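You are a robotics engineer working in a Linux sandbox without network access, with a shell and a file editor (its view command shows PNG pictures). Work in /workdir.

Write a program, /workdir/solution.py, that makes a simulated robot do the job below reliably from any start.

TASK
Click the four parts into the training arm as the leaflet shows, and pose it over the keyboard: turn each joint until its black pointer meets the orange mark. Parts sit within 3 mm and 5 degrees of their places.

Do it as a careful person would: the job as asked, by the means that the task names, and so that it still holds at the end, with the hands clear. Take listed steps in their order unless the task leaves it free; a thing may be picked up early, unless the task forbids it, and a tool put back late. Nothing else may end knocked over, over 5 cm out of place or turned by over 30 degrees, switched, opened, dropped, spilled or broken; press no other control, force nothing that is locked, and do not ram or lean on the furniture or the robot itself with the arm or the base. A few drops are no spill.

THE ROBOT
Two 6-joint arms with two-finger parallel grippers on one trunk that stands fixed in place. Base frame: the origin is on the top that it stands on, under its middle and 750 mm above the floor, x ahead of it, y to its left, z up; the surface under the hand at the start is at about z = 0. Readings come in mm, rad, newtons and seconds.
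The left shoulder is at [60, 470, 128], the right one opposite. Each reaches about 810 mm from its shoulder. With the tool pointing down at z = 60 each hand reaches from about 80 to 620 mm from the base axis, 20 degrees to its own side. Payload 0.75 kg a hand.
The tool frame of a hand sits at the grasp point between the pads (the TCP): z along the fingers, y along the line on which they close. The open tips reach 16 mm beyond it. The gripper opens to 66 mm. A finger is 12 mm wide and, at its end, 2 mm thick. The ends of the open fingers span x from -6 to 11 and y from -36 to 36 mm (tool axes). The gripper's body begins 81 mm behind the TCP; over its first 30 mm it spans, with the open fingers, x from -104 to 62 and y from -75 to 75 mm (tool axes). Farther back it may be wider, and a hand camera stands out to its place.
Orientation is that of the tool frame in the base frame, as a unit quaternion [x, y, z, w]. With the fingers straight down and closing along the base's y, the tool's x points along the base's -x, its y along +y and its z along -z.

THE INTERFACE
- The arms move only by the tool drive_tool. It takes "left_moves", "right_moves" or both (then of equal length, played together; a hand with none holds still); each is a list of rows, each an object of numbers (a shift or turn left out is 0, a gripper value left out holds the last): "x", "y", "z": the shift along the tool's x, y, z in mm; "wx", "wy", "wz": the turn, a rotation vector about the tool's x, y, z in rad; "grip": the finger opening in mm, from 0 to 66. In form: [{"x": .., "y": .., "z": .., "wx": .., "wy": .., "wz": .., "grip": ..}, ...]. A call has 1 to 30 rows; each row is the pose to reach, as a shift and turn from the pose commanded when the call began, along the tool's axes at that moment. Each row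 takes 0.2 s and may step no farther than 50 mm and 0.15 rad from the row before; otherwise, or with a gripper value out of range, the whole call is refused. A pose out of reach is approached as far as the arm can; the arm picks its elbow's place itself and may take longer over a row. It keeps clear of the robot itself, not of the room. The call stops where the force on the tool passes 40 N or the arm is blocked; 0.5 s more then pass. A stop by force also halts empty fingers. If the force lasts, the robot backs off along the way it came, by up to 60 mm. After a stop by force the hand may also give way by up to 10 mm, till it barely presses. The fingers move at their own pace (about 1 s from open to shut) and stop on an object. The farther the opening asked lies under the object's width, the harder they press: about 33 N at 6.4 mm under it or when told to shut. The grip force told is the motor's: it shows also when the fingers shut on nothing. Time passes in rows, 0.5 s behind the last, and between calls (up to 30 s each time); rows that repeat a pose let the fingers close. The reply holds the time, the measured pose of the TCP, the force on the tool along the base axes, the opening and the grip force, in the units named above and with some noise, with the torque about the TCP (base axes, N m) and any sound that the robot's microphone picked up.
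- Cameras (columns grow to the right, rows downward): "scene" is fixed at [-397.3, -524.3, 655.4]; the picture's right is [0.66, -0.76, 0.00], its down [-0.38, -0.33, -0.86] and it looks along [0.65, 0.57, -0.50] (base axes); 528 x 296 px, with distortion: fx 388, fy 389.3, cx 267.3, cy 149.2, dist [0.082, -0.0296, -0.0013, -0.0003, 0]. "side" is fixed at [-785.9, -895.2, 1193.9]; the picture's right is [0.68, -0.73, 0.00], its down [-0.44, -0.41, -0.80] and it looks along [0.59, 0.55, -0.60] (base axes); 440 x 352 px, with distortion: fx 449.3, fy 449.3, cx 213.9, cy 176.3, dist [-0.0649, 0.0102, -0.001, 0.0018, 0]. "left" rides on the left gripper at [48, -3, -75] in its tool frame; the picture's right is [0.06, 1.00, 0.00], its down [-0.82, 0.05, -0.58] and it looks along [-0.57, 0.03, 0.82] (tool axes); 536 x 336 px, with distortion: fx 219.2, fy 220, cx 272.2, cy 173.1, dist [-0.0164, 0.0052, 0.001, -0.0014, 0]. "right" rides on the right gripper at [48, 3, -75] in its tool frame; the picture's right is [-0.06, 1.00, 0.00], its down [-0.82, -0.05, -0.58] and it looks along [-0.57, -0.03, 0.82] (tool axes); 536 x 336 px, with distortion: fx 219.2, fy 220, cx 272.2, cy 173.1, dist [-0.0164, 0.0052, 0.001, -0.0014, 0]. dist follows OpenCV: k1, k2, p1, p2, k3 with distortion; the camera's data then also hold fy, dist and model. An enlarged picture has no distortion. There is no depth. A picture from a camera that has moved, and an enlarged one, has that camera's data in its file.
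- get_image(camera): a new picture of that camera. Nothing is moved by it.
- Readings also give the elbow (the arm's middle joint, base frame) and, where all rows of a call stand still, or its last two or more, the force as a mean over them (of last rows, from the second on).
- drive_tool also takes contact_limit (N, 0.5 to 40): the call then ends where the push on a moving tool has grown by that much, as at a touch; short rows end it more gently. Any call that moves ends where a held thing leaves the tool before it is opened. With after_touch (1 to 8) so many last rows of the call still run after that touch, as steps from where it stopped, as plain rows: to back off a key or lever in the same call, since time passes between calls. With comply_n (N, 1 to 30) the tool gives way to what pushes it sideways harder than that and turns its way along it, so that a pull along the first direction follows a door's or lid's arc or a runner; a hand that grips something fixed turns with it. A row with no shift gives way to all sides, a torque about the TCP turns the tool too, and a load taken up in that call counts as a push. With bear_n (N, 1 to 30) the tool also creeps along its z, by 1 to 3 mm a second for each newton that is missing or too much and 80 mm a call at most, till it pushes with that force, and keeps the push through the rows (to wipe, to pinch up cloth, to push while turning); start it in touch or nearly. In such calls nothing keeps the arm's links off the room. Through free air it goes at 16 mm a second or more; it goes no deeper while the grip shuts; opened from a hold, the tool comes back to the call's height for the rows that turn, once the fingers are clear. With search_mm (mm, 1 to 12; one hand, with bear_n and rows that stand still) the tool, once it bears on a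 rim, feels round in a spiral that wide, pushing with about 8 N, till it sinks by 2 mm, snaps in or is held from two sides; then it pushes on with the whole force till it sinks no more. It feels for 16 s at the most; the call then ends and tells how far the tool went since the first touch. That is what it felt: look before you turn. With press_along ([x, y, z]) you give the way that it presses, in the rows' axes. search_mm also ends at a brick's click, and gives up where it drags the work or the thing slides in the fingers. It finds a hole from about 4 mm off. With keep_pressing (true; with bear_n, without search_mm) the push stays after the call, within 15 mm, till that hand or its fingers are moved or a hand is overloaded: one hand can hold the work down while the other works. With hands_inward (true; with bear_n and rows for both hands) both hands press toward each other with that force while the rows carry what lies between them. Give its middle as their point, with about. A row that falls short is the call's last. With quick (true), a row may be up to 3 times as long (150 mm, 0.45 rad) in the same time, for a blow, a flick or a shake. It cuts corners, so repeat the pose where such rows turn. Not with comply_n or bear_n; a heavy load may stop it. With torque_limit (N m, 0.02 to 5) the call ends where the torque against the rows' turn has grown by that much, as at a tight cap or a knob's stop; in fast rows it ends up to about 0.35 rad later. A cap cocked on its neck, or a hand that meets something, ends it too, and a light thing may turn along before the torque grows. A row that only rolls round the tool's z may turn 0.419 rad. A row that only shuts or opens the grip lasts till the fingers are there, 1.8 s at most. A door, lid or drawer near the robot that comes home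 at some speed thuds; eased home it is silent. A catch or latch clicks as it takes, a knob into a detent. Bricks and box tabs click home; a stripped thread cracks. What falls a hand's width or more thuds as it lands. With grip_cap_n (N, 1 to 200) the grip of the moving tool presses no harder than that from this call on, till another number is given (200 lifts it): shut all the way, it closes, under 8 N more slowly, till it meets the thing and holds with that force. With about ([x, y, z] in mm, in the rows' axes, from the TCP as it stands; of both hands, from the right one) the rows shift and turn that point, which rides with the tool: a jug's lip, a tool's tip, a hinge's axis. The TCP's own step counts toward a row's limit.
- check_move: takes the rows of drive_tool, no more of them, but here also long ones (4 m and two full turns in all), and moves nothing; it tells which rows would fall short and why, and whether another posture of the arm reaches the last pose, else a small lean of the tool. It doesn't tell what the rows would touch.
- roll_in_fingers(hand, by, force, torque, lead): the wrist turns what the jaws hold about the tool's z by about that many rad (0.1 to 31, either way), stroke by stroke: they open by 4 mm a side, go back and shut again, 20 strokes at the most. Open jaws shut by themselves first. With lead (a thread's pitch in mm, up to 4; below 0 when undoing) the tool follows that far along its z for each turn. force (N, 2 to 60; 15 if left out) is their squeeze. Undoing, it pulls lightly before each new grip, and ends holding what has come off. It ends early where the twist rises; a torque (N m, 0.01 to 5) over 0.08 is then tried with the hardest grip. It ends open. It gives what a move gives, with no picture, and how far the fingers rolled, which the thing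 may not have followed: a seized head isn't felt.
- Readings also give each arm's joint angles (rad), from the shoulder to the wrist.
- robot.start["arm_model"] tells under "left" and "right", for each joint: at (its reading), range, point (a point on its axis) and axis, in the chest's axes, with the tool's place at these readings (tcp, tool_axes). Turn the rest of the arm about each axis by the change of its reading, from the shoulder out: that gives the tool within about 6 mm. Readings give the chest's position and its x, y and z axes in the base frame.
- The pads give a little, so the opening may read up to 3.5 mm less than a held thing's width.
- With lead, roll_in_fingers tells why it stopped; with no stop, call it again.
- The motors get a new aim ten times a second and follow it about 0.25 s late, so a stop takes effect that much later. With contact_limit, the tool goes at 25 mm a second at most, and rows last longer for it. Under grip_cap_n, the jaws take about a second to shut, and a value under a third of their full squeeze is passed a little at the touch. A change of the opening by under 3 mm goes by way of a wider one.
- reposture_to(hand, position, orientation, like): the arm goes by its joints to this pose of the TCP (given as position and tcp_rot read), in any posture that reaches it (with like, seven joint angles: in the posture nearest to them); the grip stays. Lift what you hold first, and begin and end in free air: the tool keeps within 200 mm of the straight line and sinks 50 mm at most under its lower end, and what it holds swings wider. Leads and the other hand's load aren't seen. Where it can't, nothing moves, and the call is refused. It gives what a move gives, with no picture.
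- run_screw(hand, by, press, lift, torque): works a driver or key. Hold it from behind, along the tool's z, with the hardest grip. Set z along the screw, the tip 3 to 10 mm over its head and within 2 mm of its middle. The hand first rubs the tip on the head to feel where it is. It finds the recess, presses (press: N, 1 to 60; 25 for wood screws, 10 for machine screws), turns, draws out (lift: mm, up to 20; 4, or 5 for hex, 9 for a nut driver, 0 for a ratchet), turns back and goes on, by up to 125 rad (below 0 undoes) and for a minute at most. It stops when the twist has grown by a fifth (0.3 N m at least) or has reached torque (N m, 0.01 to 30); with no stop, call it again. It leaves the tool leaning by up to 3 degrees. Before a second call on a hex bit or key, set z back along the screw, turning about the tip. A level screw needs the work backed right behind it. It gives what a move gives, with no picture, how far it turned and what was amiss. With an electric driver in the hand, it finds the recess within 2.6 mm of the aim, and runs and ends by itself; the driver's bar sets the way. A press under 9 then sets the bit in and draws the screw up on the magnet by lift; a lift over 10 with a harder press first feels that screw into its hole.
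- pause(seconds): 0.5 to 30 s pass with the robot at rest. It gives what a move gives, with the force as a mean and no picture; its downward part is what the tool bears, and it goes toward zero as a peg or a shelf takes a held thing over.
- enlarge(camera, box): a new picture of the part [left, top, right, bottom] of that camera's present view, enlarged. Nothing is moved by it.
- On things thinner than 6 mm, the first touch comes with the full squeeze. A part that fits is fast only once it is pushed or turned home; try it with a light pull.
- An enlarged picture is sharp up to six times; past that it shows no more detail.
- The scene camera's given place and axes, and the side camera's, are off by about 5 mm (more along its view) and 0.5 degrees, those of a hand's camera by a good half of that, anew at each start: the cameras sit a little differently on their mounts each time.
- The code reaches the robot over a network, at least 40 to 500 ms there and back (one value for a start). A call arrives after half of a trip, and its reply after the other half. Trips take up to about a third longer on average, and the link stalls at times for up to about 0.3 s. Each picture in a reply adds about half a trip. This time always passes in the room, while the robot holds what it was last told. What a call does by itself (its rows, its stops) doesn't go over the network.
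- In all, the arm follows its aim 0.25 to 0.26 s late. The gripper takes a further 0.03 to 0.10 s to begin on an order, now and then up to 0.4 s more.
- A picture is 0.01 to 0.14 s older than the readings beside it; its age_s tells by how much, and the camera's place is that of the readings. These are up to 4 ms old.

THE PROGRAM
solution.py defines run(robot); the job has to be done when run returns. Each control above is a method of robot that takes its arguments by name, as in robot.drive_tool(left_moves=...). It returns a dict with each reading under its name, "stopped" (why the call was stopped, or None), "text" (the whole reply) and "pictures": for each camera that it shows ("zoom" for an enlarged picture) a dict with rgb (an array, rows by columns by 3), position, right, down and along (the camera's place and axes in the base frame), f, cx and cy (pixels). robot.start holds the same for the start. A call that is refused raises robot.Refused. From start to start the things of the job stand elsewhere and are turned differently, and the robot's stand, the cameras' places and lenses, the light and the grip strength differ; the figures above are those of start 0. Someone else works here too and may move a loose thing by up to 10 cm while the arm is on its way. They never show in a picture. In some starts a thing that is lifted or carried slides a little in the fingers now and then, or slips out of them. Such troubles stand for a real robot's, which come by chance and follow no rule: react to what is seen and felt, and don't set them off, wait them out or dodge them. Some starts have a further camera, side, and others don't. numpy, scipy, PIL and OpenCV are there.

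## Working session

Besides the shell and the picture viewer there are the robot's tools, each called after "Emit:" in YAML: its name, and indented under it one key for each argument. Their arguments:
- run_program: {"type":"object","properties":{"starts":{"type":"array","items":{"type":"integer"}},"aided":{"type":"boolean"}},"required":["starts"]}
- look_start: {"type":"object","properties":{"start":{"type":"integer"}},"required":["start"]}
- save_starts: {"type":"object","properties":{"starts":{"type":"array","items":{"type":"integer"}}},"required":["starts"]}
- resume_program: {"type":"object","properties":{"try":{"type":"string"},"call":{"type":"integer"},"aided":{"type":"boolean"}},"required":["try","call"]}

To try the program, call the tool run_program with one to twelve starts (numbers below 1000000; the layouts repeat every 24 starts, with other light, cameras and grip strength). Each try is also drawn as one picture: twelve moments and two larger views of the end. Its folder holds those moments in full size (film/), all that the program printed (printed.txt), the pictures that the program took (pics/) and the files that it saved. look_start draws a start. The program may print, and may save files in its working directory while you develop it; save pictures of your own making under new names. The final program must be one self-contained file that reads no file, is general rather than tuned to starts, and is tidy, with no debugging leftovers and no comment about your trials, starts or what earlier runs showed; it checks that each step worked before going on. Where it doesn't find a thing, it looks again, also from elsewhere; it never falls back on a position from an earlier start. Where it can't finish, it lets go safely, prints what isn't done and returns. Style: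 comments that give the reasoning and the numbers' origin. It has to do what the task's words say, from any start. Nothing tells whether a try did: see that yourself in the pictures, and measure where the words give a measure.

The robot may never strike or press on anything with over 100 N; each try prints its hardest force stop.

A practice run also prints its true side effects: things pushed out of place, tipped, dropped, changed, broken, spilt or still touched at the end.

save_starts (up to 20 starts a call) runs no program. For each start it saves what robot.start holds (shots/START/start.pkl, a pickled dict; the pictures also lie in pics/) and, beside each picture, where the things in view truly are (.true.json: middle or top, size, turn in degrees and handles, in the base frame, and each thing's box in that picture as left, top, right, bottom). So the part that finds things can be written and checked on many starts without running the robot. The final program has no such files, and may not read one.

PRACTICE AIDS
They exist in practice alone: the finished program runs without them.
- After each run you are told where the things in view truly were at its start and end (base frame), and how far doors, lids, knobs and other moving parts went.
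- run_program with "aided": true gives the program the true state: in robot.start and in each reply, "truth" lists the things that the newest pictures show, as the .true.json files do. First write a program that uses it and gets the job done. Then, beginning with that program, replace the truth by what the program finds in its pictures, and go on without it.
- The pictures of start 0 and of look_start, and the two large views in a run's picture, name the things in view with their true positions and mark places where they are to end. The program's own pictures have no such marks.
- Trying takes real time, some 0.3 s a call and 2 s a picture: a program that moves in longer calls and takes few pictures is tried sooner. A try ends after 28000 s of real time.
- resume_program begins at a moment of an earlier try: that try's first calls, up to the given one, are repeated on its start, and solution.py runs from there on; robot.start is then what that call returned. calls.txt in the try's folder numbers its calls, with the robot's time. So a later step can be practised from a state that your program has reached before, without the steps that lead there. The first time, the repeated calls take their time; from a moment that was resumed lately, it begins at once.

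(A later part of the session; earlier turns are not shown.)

View /workdir/runs/058_start2018/film.png

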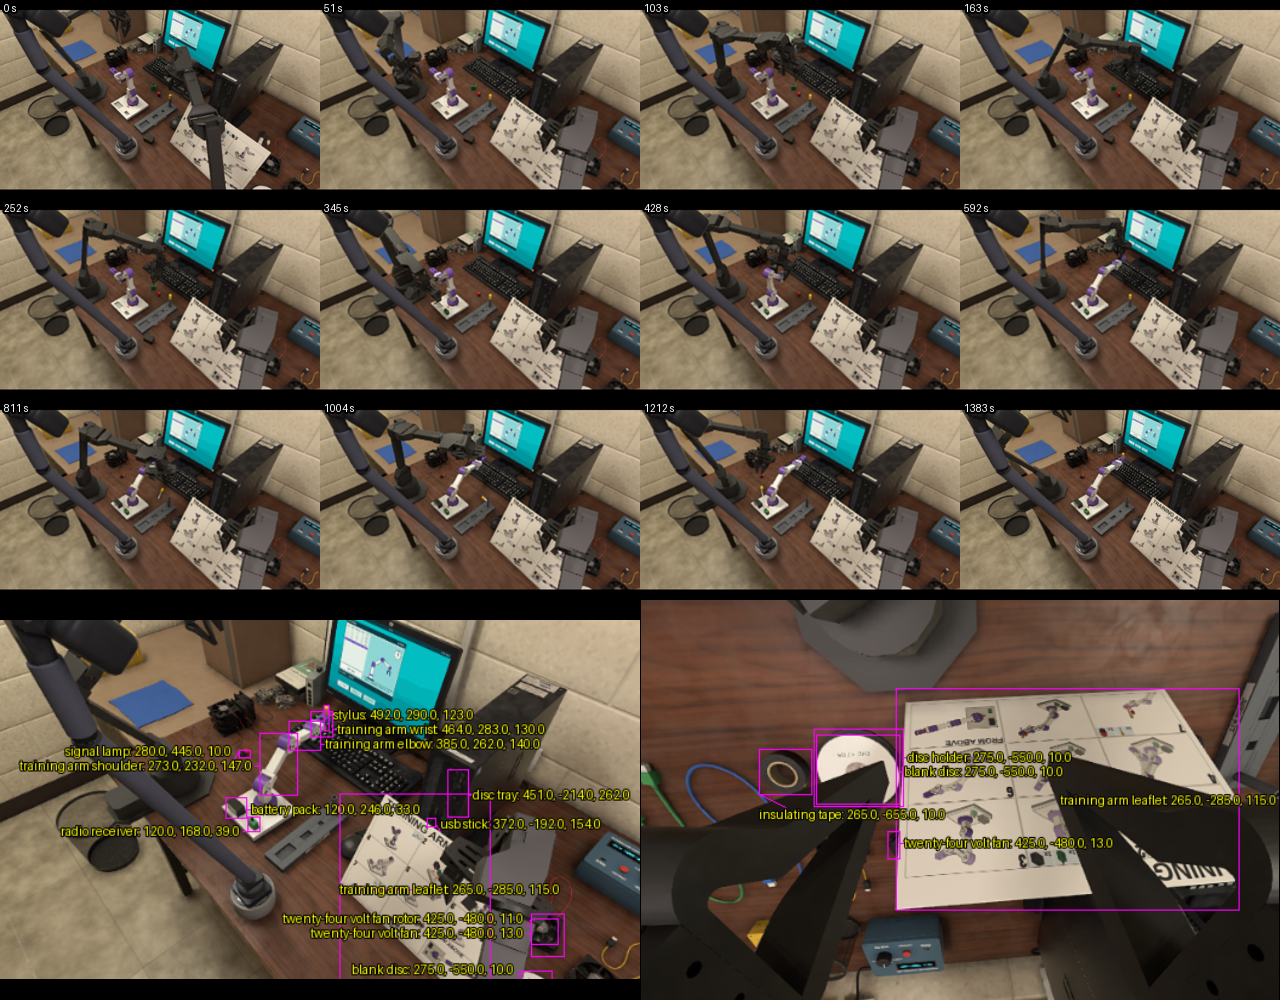

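```bash
cd /workdir && ls && wc -l src/*.py && cat mk.sh && cat src/70_job.py
```

```text
a1.py
a2.py
a3.py
a4.py
a5.py
ana.py
b1.py
b2.py
b3.py
b4.py
b5.py
b6.py
b7.py
b8.py
c1.py
c2.py
c3.py
cal.pkl
cal2.pkl
dev.py
dev_old.py
e1.py
e10.py
e11.py
e12.py
e13.py
e14.py
e15.py
e16.py
e17.py
e2.py
e20.py
e21.py
e3.py
e30.py
e4.py
e40.py
e41.py
e42.py
e43.py
e44.py
e45.py
e46.py
e47.py
e48.py
e49.py
e5.py
e50.py
e51.py
e52.py
e6.py
e7.py
e8.py
e9.py
ed.py
err.pkl
kin.py
last.sh
lay.py
lg.sh
mc.py
meas.pkl
mk.sh
mont.py
ob.py
odd.sh
oj.py
ov.py
pics
q1.py
q10.py
q11.py
q12.py
q13.py
q14.py
q15.py
q16.py
q17.py
q18.py
q2.py
q3.py
q4.py
q5.py
q6.py
q7.py
q8.py
q9.py
runs
selfc.pkl
shots
sl.sh
solution.py
src
src_043
src_048
src_055
start0
t.py
t1.py
t2.py
t3.py
t4.py
t5.py
t6.py
tools_sum.py
v
vl.py
x.py
x1.py
x2.py
x3.py
x3a.py
x4.py
x5.py
x6.py
x7.py
xlib.py
   82 src/10_geom.py
  151 src/20_arm.py
  292 src/25_vision.py
   85 src/30_things.py
   79 src/35_parts.py
  153 src/50_hand.py
  414 src/60_bench.py
  458 src/70_job.py
   23 src/90_run.py
 1737 total
#!/bin/bash
cd /workdir; cat src/*.py dev.py $1 > solution.py


# ---------------------------------------------------------------------------------------------
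# The job.
# ---------------------------------------------------------------------------------------------

SPARE = 12.             # mm by which the fingers open wider than what they take
ON_MARK = np.array([1.5, 1.5, 2, 2])    # degrees; a mark is some 20 wide, and the short links' angles are seen to 1

# Grips on the end piece: the tool's pose in its frame, the width there and a cost that ranks them.
# Across the fork on the wrist's axis, the hand leads the first three joints. It turns the wrist from
# the side, by top and bottom: between the sockets, beyond the lamp, at the fork, or by the very
# edge between lamp and stylus.
AXIS_GRIPS = [(turn("y", lean) @ turn("z", flip) @ shift(-TIP[0]), 42., flip / 180)
              for lean in range(0, 360, 10) for flip in (0, 180)]
SIDE_GRIPS = [(shift(x) @ turn("z", side * slant) @ turn("x", side * 90) @ turn("z", flip) @ shift(z=-back), width, 1.5 * k)
              for k, (x, width, back) in enumerate(((68, 21., 0), (84, 21., 0), (34, 24., 0), (71, 21., 24)))
              for side in (1, -1) for slant in (-30, -15, 0, 15, 22, 30, 40) for flip in (0, 180)]


def lean_of(tools):
    """Degrees between the fingers and straight down."""
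    return np.degrees(np.arccos(np.clip(-tools[..., 2, 2], -1, 1)))


class Job(Bench):

    # ----- joints -----

    def grip_cost(self, grip, width, way):
        """How tight it gets for the hand if it comes in to this grip and leads the arm this way."""
        tools = [link_frames(self.plate, angles)[3] @ grip for angles in way]
        room = self.hand.room([tool @ shift(z=-back) for tool in tools[::len(tools) - 1] for back in (25, 50)] + tools,
                              furniture_solids(self.site)[:1], width + SPARE).min()
        for k in (0, len(way) // 2, -1):
            if room > 1:
                with self.supposing(way[k]):
                    room = min(room, self.hand.room([tools[k] @ shift(z=-back) for back in (0, 25, 50)], self.solids(),
                                                    width + SPARE).min())
        return 10 / room + lean_of(np.array(tools)).mean() / 40 if room > 1 else np.inf

    def swing(self, grips, goal):
        """Take hold of the end piece, lead it till the arm has these angles, and see how it stands."""
        hand = self.hand
        way = np.linspace(self.angles, goal, int(np.abs(goal - self.angles).max() / 4) + 2)
        costs = [self.grip_cost(grip, width, way) + rank for grip, width, rank in grips]
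        if min(costs) == np.inf:
            raise Stuck("there is no room to take hold of the training arm")
        grip, width, _ = grips[np.argmin(costs)]
        tool = self.end @ grip
        self.go(tool @ shift(z=-50), width + SPARE)
        hand.settle(tool @ shift(z=-40))
        try:
            hand.settle(tool)
            hand.fingers(0)
            if abs(hand.opening - width + 1.5) > 3:
                raise Stuck("the fingers missed the training arm")
            # Along the closing fingers the arm has given way to the hand; across them it hasn't.
            off = unscrew(inv(tool) @ hand.pose) * [1, 0, 1, 0, 1, 0]
            tools = [link_frames(self.plate, angles)[3] @ grip @ screw(off) for angles in way[1:]]
            hand.drive(inverse(tools, hand.shoulder))
            self.set_angles(goal)
            hand.settle(tools[-1], .8, 3, 6)
        finally:
            hand.fingers(width + SPARE)
            hand.line(hand.pose @ shift(z=-55), 10)
            self.see_arm()

    def turn_to_mark(self, last):
        """Bring the joints up to this one to their marks. Once the end piece carries parts it is
        harder to hold, and is taken again only if a pointer is clearly off."""
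        trouble, due = "the %s doesn't come to its mark" % JOINTS[last], np.arange(4) <= last
        within = ON_MARK * (1.5 if any(part.on_end and part.seated for part in self.parts) else 1)
        for _ in range(6):
            wrong = due & (np.abs(self.angles - self.marks) > within)
            if not wrong.any():
                return
            goal = np.where(due, self.marks, self.angles)
            if wrong[:3].any():
                goal[3] = self.angles[3]
                if last == 1:       # the elbow gives way as the shoulder leans, or the wrist would meet the desk
                    goal[2] = np.clip(self.angles[1] + self.angles[2] - goal[1], *SCALES[2])
            try:
                self.swing(AXIS_GRIPS if wrong[:3].any() else SIDE_GRIPS, goal)
            except Stuck as mishap:
                trouble = str(mishap)
                self.recover()
        raise Stuck(trouble)

    # ----- choosing grasps -----

    def grasp_costs(self, part, pose, spare=SPARE, most_lean=65, hand=None):
        """What each of the part's grasps costs where it lies like this: little if the hand stands
        upright with room round it. The hand comes straight down, so the fingers close level."""
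        tools, solids = pose @ part.grasps, [solid for solid in self.solids(part.name) if solid.name != "arm"]
        able = (lean_of(tools) < most_lean) & (np.abs(tools[:, 2, 1]) < .15)
        room = np.where(able, 100., 0)
        for z, width in product((0, 15, 35, 60, 90), set(part.widths)):
            these = (room > 1.5) & (part.widths == width)
            if these.any():
                room[these] = np.minimum(room[these], (hand or self.hand).room(shift(z=z) @ tools[these], solids, width + spare))
        return np.where(room > 1.5, 6 / np.maximum(room, 1) + (lean_of(tools) / 35) ** 2, np.inf)

    def effort(self, part, pose, angles):
        """The cost of the left hand's easiest grasp, if the part lay so and the training arm had these
        angles. It is .5 in the open, and over 2 where the hand has to lean by 45 degrees."""
        with self.supposing(angles):
            return self.grasp_costs(part, pose, hand=self.left).min()

    def covered(self, part):
        """Whether posing the training arm will make the part hard to take, and much harder than now."""
        return self.effort(part, part.pose, self.marks) > max(2, self.effort(part, part.pose, self.angles) + 1)

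    def seat_costs(self, part):
        """For each turn that leaves the part the same, what each grasp costs at its seat. At the end
        piece the camera has to be on the side of the tip, or the fork and the drum hide the socket.
        Pressed into the plate, a part rides up in the fingers by as much as 3 mm."""
        costs = []
        for spin in part.turns:
            cost = self.grasp_costs(part, self.seat(part) @ shift(z=0 if part.on_end else -3) @ spin, 8, part.most_lean)
            costs.append(cost + 4 * (1 - (part.seat @ spin @ part.grasps)[:, 0, 0]) * part.on_end)
        return np.array(costs)

    def stages(self, part):
        """Poses to set the part down in, at the four places on the desk that this hand and the left
        one can reach from the most sides, now and once the training arm is posed."""
        solids = [solid for solid in self.solids(part.name) + training_arm_solids(self.plate, self.marks)
                  if solid.name not in ("desk", "arm")]

        def openness(spot):
            tools = [pointing(spot + [0, 0, 32], yaw, lean) for yaw in range(0, 360, 45) for lean in (-45, 0, 45)]
            return min(np.clip(hand.room(tools, solids, 40), 0, 30).sum() for hand in {self.hand, self.left})

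        spots = []
        grid = apply(self.plate, list(product(range(-100, 221, 30), range(-300, 200, 30), [0])))
        for spot in sorted(grid, key=openness, reverse=True):
            if len(spots) < 4 and all(norm(spot - other) > 55 for other in spots):
                spots.append(spot)
        rests = [rest for rest in part.rests[:2] if apply(rest, part.points)[:, 2].min() < 1]
        if abs(part.pose[2, 2]) < .2:       # as it lies now; a round part may have rolled to any turn
            rests.append(part.resting(frame(part.pose[:3, :3])))
        return [shift(*spot) @ turn("z", yaw) @ rest for spot in spots for rest in rests for yaw in range(0, 360, 30)]

    def plan(self, part, aside):
        """The grasp to take now, and the pose in which to set the part down for a new grasp; None
        for that if it can go straight to its seat and isn't only to be set `aside`."""
        here = self.grasp_costs(part, part.pose) + part.doubts
        direct = onward = np.inf * (here + 1) if aside else self.seat_costs(part).min(axis=0)
        if (here + direct).min() < 9:
            return np.argmin(here + direct), None
        stages = self.stages(part)
        costs = np.array([self.grasp_costs(part, stage) for stage in stages])
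        if aside:       # upright if it can be, and easy to take again when its turn comes
            then = self.marks if part.on_end else self.angles
            via = costs + [[2 * self.effort(part, stage, then) + 4 * (stage[2, 2] < .9)] for stage in stages]
            onward = via.min(axis=0)
        else:
            for _ in range(3):      # each round allows one more setting down, at a cost of 4
                via = costs + 4 + (costs + onward).min(axis=1, keepdims=True)
                onward = np.minimum(direct, via.min(axis=0))
        k = np.argmin(here + onward)
        if here[k] + onward[k] == np.inf:
            part.lost = True        # a new look may show it a little differently
            raise Stuck("there is no room to take the %s" % part.name)
        return k, None if onward[k] == direct[k] else stages[np.argmin(via[:, k])]

    # ----- carrying -----

    def over(self, tool, opening=None):
        """The lowest pose straight over this one at which the hand and its load are out of the
        clutter and of whatever they reach into here."""
        solids, joints = self.solids(clutter=True), inverse(tool, self.hand.shoulder)
        solids = solids[-1:] + [solid for solid in solids if self.hand.gaps(joints, [solid], opening)[0] < 1]
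        poses = [shift(z=z) @ tool for z in range(35, 100, 10)]
        return poses[np.argmax(np.minimum(self.hand.room(poses, solids, opening), 8))]

    def rise(self):
        self.hand.line(self.over(self.hand.pose), 6)

    def pick(self, part, k):
        """Take the part with its grasp k; False if it isn't where it was seen any more."""
        hand, opening = self.hand, part.widths[k] + SPARE
        above = self.over(part.pose @ part.grasps[k], opening)
        self.go(above, opening)
        hand.settle(above, 3, tries=2)
        middle = apply(part.pose, part.middle)
        pose, share = self.refine([hand.picture(middle, 2.5)], part.name, part.shapes, part.pose, shift(*middle),
                                  (3, 3, .3, .3, .3, 1))
        if share < LIKELY or norm(apply(pose, part.middle) - middle) > 5:
            return False
        tool = pose @ part.grasps[k]
        hand.settle(shift(z=22) @ tool, 2, 6, 3)
        for height, within in ((10, 2.), (0, 1.3)):
            hand.lower(TIP, apply(tool, TIP) + [0, 0, height], within)
        hand.fingers(0)
        if abs(hand.opening - part.widths[k] + 1.3) > 2.5:
            hand.fingers(opening)
            self.rise()
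            return False
        hold = inv(hand.pose) @ pose
        hand.part, hand.hold = part, shift(y=-(hold @ part.grasps[k])[1, 3]) @ hold     # the fingers centre it
        hand.width, hand.pushed, part.pose = hand.opening, False, pose
        self.rise()
        self.check_hold()
        return True

    def check_hold(self):
        """See how the part sits in the fingers. One picture tells depth only to about 3 mm, and a
        swing hardly at all, for the battery mirrors what lies ahead of it. So the hold is kept
        unless the part fits better after sliding down, or as well after a longer slide. Only once
        it has been pushed against something may it have gone any way between the pads."""
        hand, part = self.hand, self.hand.part
        if hand.opening < hand.width - 4:
            raise Stuck("the %s has slipped out of the fingers" % part.name)
        held, pads = hand.pose @ hand.hold, hand.pose @ shift(z=10)
        picture = hand.picture(apply(held, part.middle), 2.5)
        picture.riders = picture.riders[:1]
        pose, share = self.refine([picture], part.name, part.shapes, held, pads, (1, 1, .3, 1, .2, 1))
        slid, better = best_fit(self.refine([picture], part.name, part.shapes, shift(z=-down) @ held, shift(*pads[:3, 3]),
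                                            (.2, .2, 3, .2, .2, .5), (8, 4, 2, 2)) for down in (0, 3, 6, 9))
        if better > share + (.1 if norm(apply(slid, part.middle) - apply(held, part.middle)) < 3.5 else -.05):
            pose, share = slid, better
        if hand.pushed:
            slides = np.arange(-15, 16)[:, None] * pads[:3, 0]
            swings = [match([picture], part.shapes, [pads @ turn("y", swing) @ inv(pads) @ held], part.middle, slides)
                      for swing in range(-75, 76, 15) if share < .5]
            swung, better = best_fit(self.fit_part(part, [picture], swing, (5, 1, 5, 1, 8, 1), pads)
                                     for swing in swings + [held])
            if better > share + .15:
                pose = swung
        hand.hold = inv(hand.pose) @ pose

    def hover(self, pose, height):
        """Bring the held part to this height over a pose, after a look at how it is held."""
        hand = self.hand
        self.check_hold()
        tool = pose @ inv(hand.hold)
        if hand.bare().room([shift(z=z) @ tool for z in (8, height)], self.solids()).min() < 0:
            raise Stuck("the %s has shifted too far in the fingers" % hand.part.name)
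        hand.settle(shift(z=height) @ tool, 2, 6)

    def release(self):
        hand = self.hand
        hand.part.pose, hand.part = hand.pose @ hand.hold, None
        hand.fingers(hand.width + 10)
        self.rise()

    def put(self, pose):
        """Set the held part down."""
        hand, part = self.hand, self.hand.part
        self.go(self.over(pose @ inv(hand.hold)))
        self.hover(pose, 15)
        lowest = part.skin[np.argmin(apply(hand.pose @ hand.hold, part.skin)[:, 2])]
        floor = apply(pose, part.skin)[:, 2].min() + .5     # heights are seen to about that; it isn't to be pressed on
        hand.lower(apply(hand.hold, lowest), np.r_[apply(pose, lowest)[:2], floor], 1., 2)
        self.release()

    def set_down(self):
        """Put the held part where the hand has most room for that, the way it is held now; where
        it came from only if there is no better place, for the rack's pockets are narrow."""
        hand, part = self.hand, self.hand.part
        poses = np.array([part.pose] + [stage @ spin for stage in self.stages(part) for spin in part.turns[:4]])
        tools = poses @ inv(hand.hold)
        room = hand.bare().room(tools, self.solids(), hand.width + 10)
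        cost = np.where(room > 0, 6 / np.maximum(room, 1) + (lean_of(tools) / 35) ** 2 + 4 * (poses[:, 2, 2] < .9), np.inf)
        cost[0] = min(cost[0] + 3, 99)
        self.put(poses[np.argmin(cost)])

    # ----- clicking in -----

    def press_in(self, part, spin):
        """Into a socket of the plate, which stands fast: the hand may feel for it and push."""
        hand, snaps = self.hand, self.hand.snaps
        seat = self.seat(part) @ spin
        self.go(self.over(shift(z=part.depth) @ seat @ inv(hand.hold)))
        self.hover(seat, part.depth + 14)
        for height, within in ((9, 1.3), (4, .8)):      # clear of the rim, even if the hold is 3 mm off
            hand.lower(hand.hold[:3, 3], seat[:3, 3] + [0, 0, part.depth + height], within, 2)
        hand.pushed, down = True, (-hand.pose[2, :3]).tolist()
        hand.drive([hand.joints] * 3, bear_n=15, search_mm=5, press_along=down)
        if hand.snaps == snaps and apply(inv(seat) @ hand.pose, hand.hold[:3, 3])[2] < part.depth / 2:
            hand.drive([hand.joints] * 4, bear_n=28, press_along=down)      # it has entered; the catch wants more
        part.clicked = hand.snaps > snaps
        if not part.clicked:
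            raise Stuck("the %s doesn't click in" % part.name)
        self.release()

    def see_end(self, pictures, spread):
        self.end, share = self.refine(pictures, "end piece", END_PIECE, self.end, self.end @ shift(60), spread,
                                      (24, 16, 8, 4, 2, 2))
        if share < .5:
            raise Stuck("the end piece can't be made out")

    def watch_end(self):
        """The end piece gives way to a touch: see where it is now."""
        self.see_end([self.hand.picture(apply(self.end, (66, 0, END_TOP)), 2.5)], (.3, 1, 3, .3, .6, .6))

    def drop_in(self, part, spin):
        """Into a socket of the end piece. A push would move the arm, so the part is aimed by sight
        and let go once it has entered."""
        hand, pictures = self.hand, []
        above = self.seat(part) @ shift(z=part.depth + 35) @ spin @ inv(hand.hold)
        aside = shift(*self.end[:3, :3] @ (-30, -8, 15)) @ above        # a second view tells the height
        if hand.go(aside, self.solids(clutter=True)):
            pictures.append(hand.picture(apply(self.end, (66, 0, END_TOP)), 2.5))
        self.go(above)
        pictures.append(hand.picture(apply(self.end, (66, 0, END_TOP)), 2.5))
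        self.see_end(pictures, (3, 3, 3, .3, 1.7, .6))
        for _ in range(4):
            self.hover(self.seat(part) @ spin, part.depth + 14)
            for height, within in ((7, 1.), (3, .6), (1, .4)):
                hand.lower(hand.hold[:3, 3], apply(self.seat(part), (0, 0, part.depth + height)), within, 1.)
                self.watch_end()
            hand.pushed = True
            for height in (-1.5,) if part.depth < 20 else (-4, -12, -30, -52):
                hand.lower(hand.hold[:3, 3], apply(self.seat(part), (0, 0, part.depth + height)), 1., 1.)
                self.watch_end()
            miss = apply(inv(self.seat(part) @ shift(z=part.depth)), apply(hand.pose, hand.hold[:3, 3]))
            if np.abs(miss[:2]).max() < .6 or miss[2] < -4:
                return self.release()
            self.rise()
        raise Stuck("the %s doesn't find its socket" % part.name)

    def inspect(self, part):
        """From two sides: how far the part stands proud of its seat, or None if it isn't in it.
        If it is caught askew at the socket, part.pose says how; if it is gone, where it may be."""
        pictures, part.seated = [], True
        for tilt in (55, 45):
            pictures.append(self.look(apply(self.seat(part), (0, 0, part.depth + 5)), 170, 2.4, tilt, pictures))
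        if part.on_end:
            self.see_end(pictures, (3, 3, 4, .3, 2, .6))
        seat, part.seated = self.seat(part), False
        mouth = seat @ shift(z=part.depth)
        poses = [mouth @ turn("z", towards) @ turn("y", tilt) @ turn("z", -towards)
                 for tilt in (0, 12, 25, 40) for towards in range(0, 360, 30 if tilt else 360)]
        shifts = np.array(list(product(np.arange(-9, 10, 1.5), np.arange(-9, 10, 1.5), np.linspace(-part.depth, 0, 11))))
        pose, share = self.fit_part(part, pictures, seat, (1.5, 1.5, 3, 2, 2, 1))
        if share < .6:
            askew = match(pictures, part.shapes, poses, part.middle, shifts)
            pose, share = best_fit([(pose, share), self.fit_part(part, pictures, askew, (2, 2, 3, 5, 5, 1))])
        off = inv(seat) @ pose
        part.seated = share > .5 and norm(off[:2, 3]) < 1.5 and off[2, 2] > np.cos(np.radians(4)) and off[2, 3] < part.depth / 2
        part.pose, part.lost = pose, share <= .5
        return off[2, 3] if part.seated else None

    def press_home(self, part, proud):
        """With the shut fingertips on its top, a millimetre at a time till it snaps."""
        hand, snaps = self.hand, self.hand.snaps
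        top = apply(self.seat(part), part.top)
        tool = pointing(top, heading(self.end) + 180) @ shift(*-TIP)
        self.go(shift(z=proud + 35) @ tool, 0)
        self.watch_end()
        top = apply(self.seat(part), part.top)
        hand.settle(shift(z=proud + 14) @ tool, 2, 6)
        for height in np.r_[proud + 6, np.arange(proud + 1, -5, -1)]:
            hand.lower(TIP, top + [0, 0, height], 1., 1.)
            if hand.snaps > snaps:
                part.clicked = True
                break
        self.rise()

    def bring(self, part, aside=False):
        """Take the part from where it lies, and into its socket or to a better lie."""
        k, stage = self.plan(part, aside)
        spin = part.turns[np.argmin(self.seat_costs(part)[:, k])]
        part.seated = part.clicked = False
        try:
            if not self.pick(part, k):
                part.lost = True
            elif stage is not None:
                self.put(stage)
                part.lost = True
            else:
                (self.drop_in if part.on_end else self.press_in)(part, spin)
        except Stuck:
            alike = Rotation.from_matrix(part.grasps[:, :3, :3] @ part.grasps[k, :3, :3].T).magnitude() < np.radians(22)
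            part.doubts[alike] += 1
            raise

    def get_at(self, part):
        """The left hand has no room at the part. If the posed training arm is in the way, it is
        swung aside for a while; otherwise the right hand fetches the part."""
        for turret in (45, 60, 90):
            goal = np.r_[turret, self.angles[1:]]
            if part.on_end and self.effort(part, part.pose, goal) < 4:
                return self.swing(AXIS_GRIPS, goal)
        self.change_to(self.right)
        if self.right.spare:
            self.calibrate_right(part)
        if self.identify(part, apply(part.pose, part.middle)):
            self.bring(part, aside=True)
        part.lost = True

    def free_hand(self):
        """Set down what is still held, and get the hand up into free air."""
        hand = self.hand
        for _ in range(4):
            hand.note(hand.robot.pause(seconds=.5))
            if hand.part:
                hand.part.lost = hand.pushed = True
                if hand.opening < hand.width - 4:
                    hand.part.pose, hand.part = hand.pose @ hand.hold, None
            with suppress(Stuck):
                if hand.gaps(hand.joints, self.solids(clutter=True))[0] < 8:
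                    self.rise()
                if hand.part:
                    self.check_hold()
                    self.set_down()
                return

    def recover(self):
        """After a mishap: free the hand, and see whether the training arm still stands as it did."""
        self.free_hand()
        if self.hand.part:
            raise Stuck("the %s can't be set down" % self.hand.part.name)
        self.change_to(self.left)
        self.see_plate()
        self.see_arm()

    def persist(self, step, part):
        """Repeat a step till it finds its work done. Whatever happens to the part on the way, the
        next round goes on from where it then is."""
        trouble = "the %s doesn't get to its place" % part.name
        for _ in range(14):
            try:
                self.change_to(self.left)
                if step(part):
                    return
            except Stuck as mishap:
                trouble = str(mishap)
                self.recover()
        raise Stuck(trouble)

    def uncover(self, part):
        """A part that would lie under the posed training arm is set aside first."""
        if part.lost:
            self.find(part)
        if not self.covered(part):
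            return True
        self.bring(part, aside=True)

    def click_in(self, part):
        """One step toward the part's seat; True once it has snapped in and is seen to sit there."""
        if apart(self.seat(part), part.pose)[0] < part.depth + 25:
            proud = self.inspect(part)
            if proud is not None and part.clicked and proud < 2:
                return True
            if proud is not None and part.on_end:
                return self.press_home(part, proud)
        if part.lost:
            self.find(part)
        if self.effort(part, part.pose, self.angles) == np.inf:
            self.get_at(part)
        elif not part.on_end:
            self.bring(part)
        elif self.uncover(part):
            self.turn_to_mark(3)
            self.bring(part)
```

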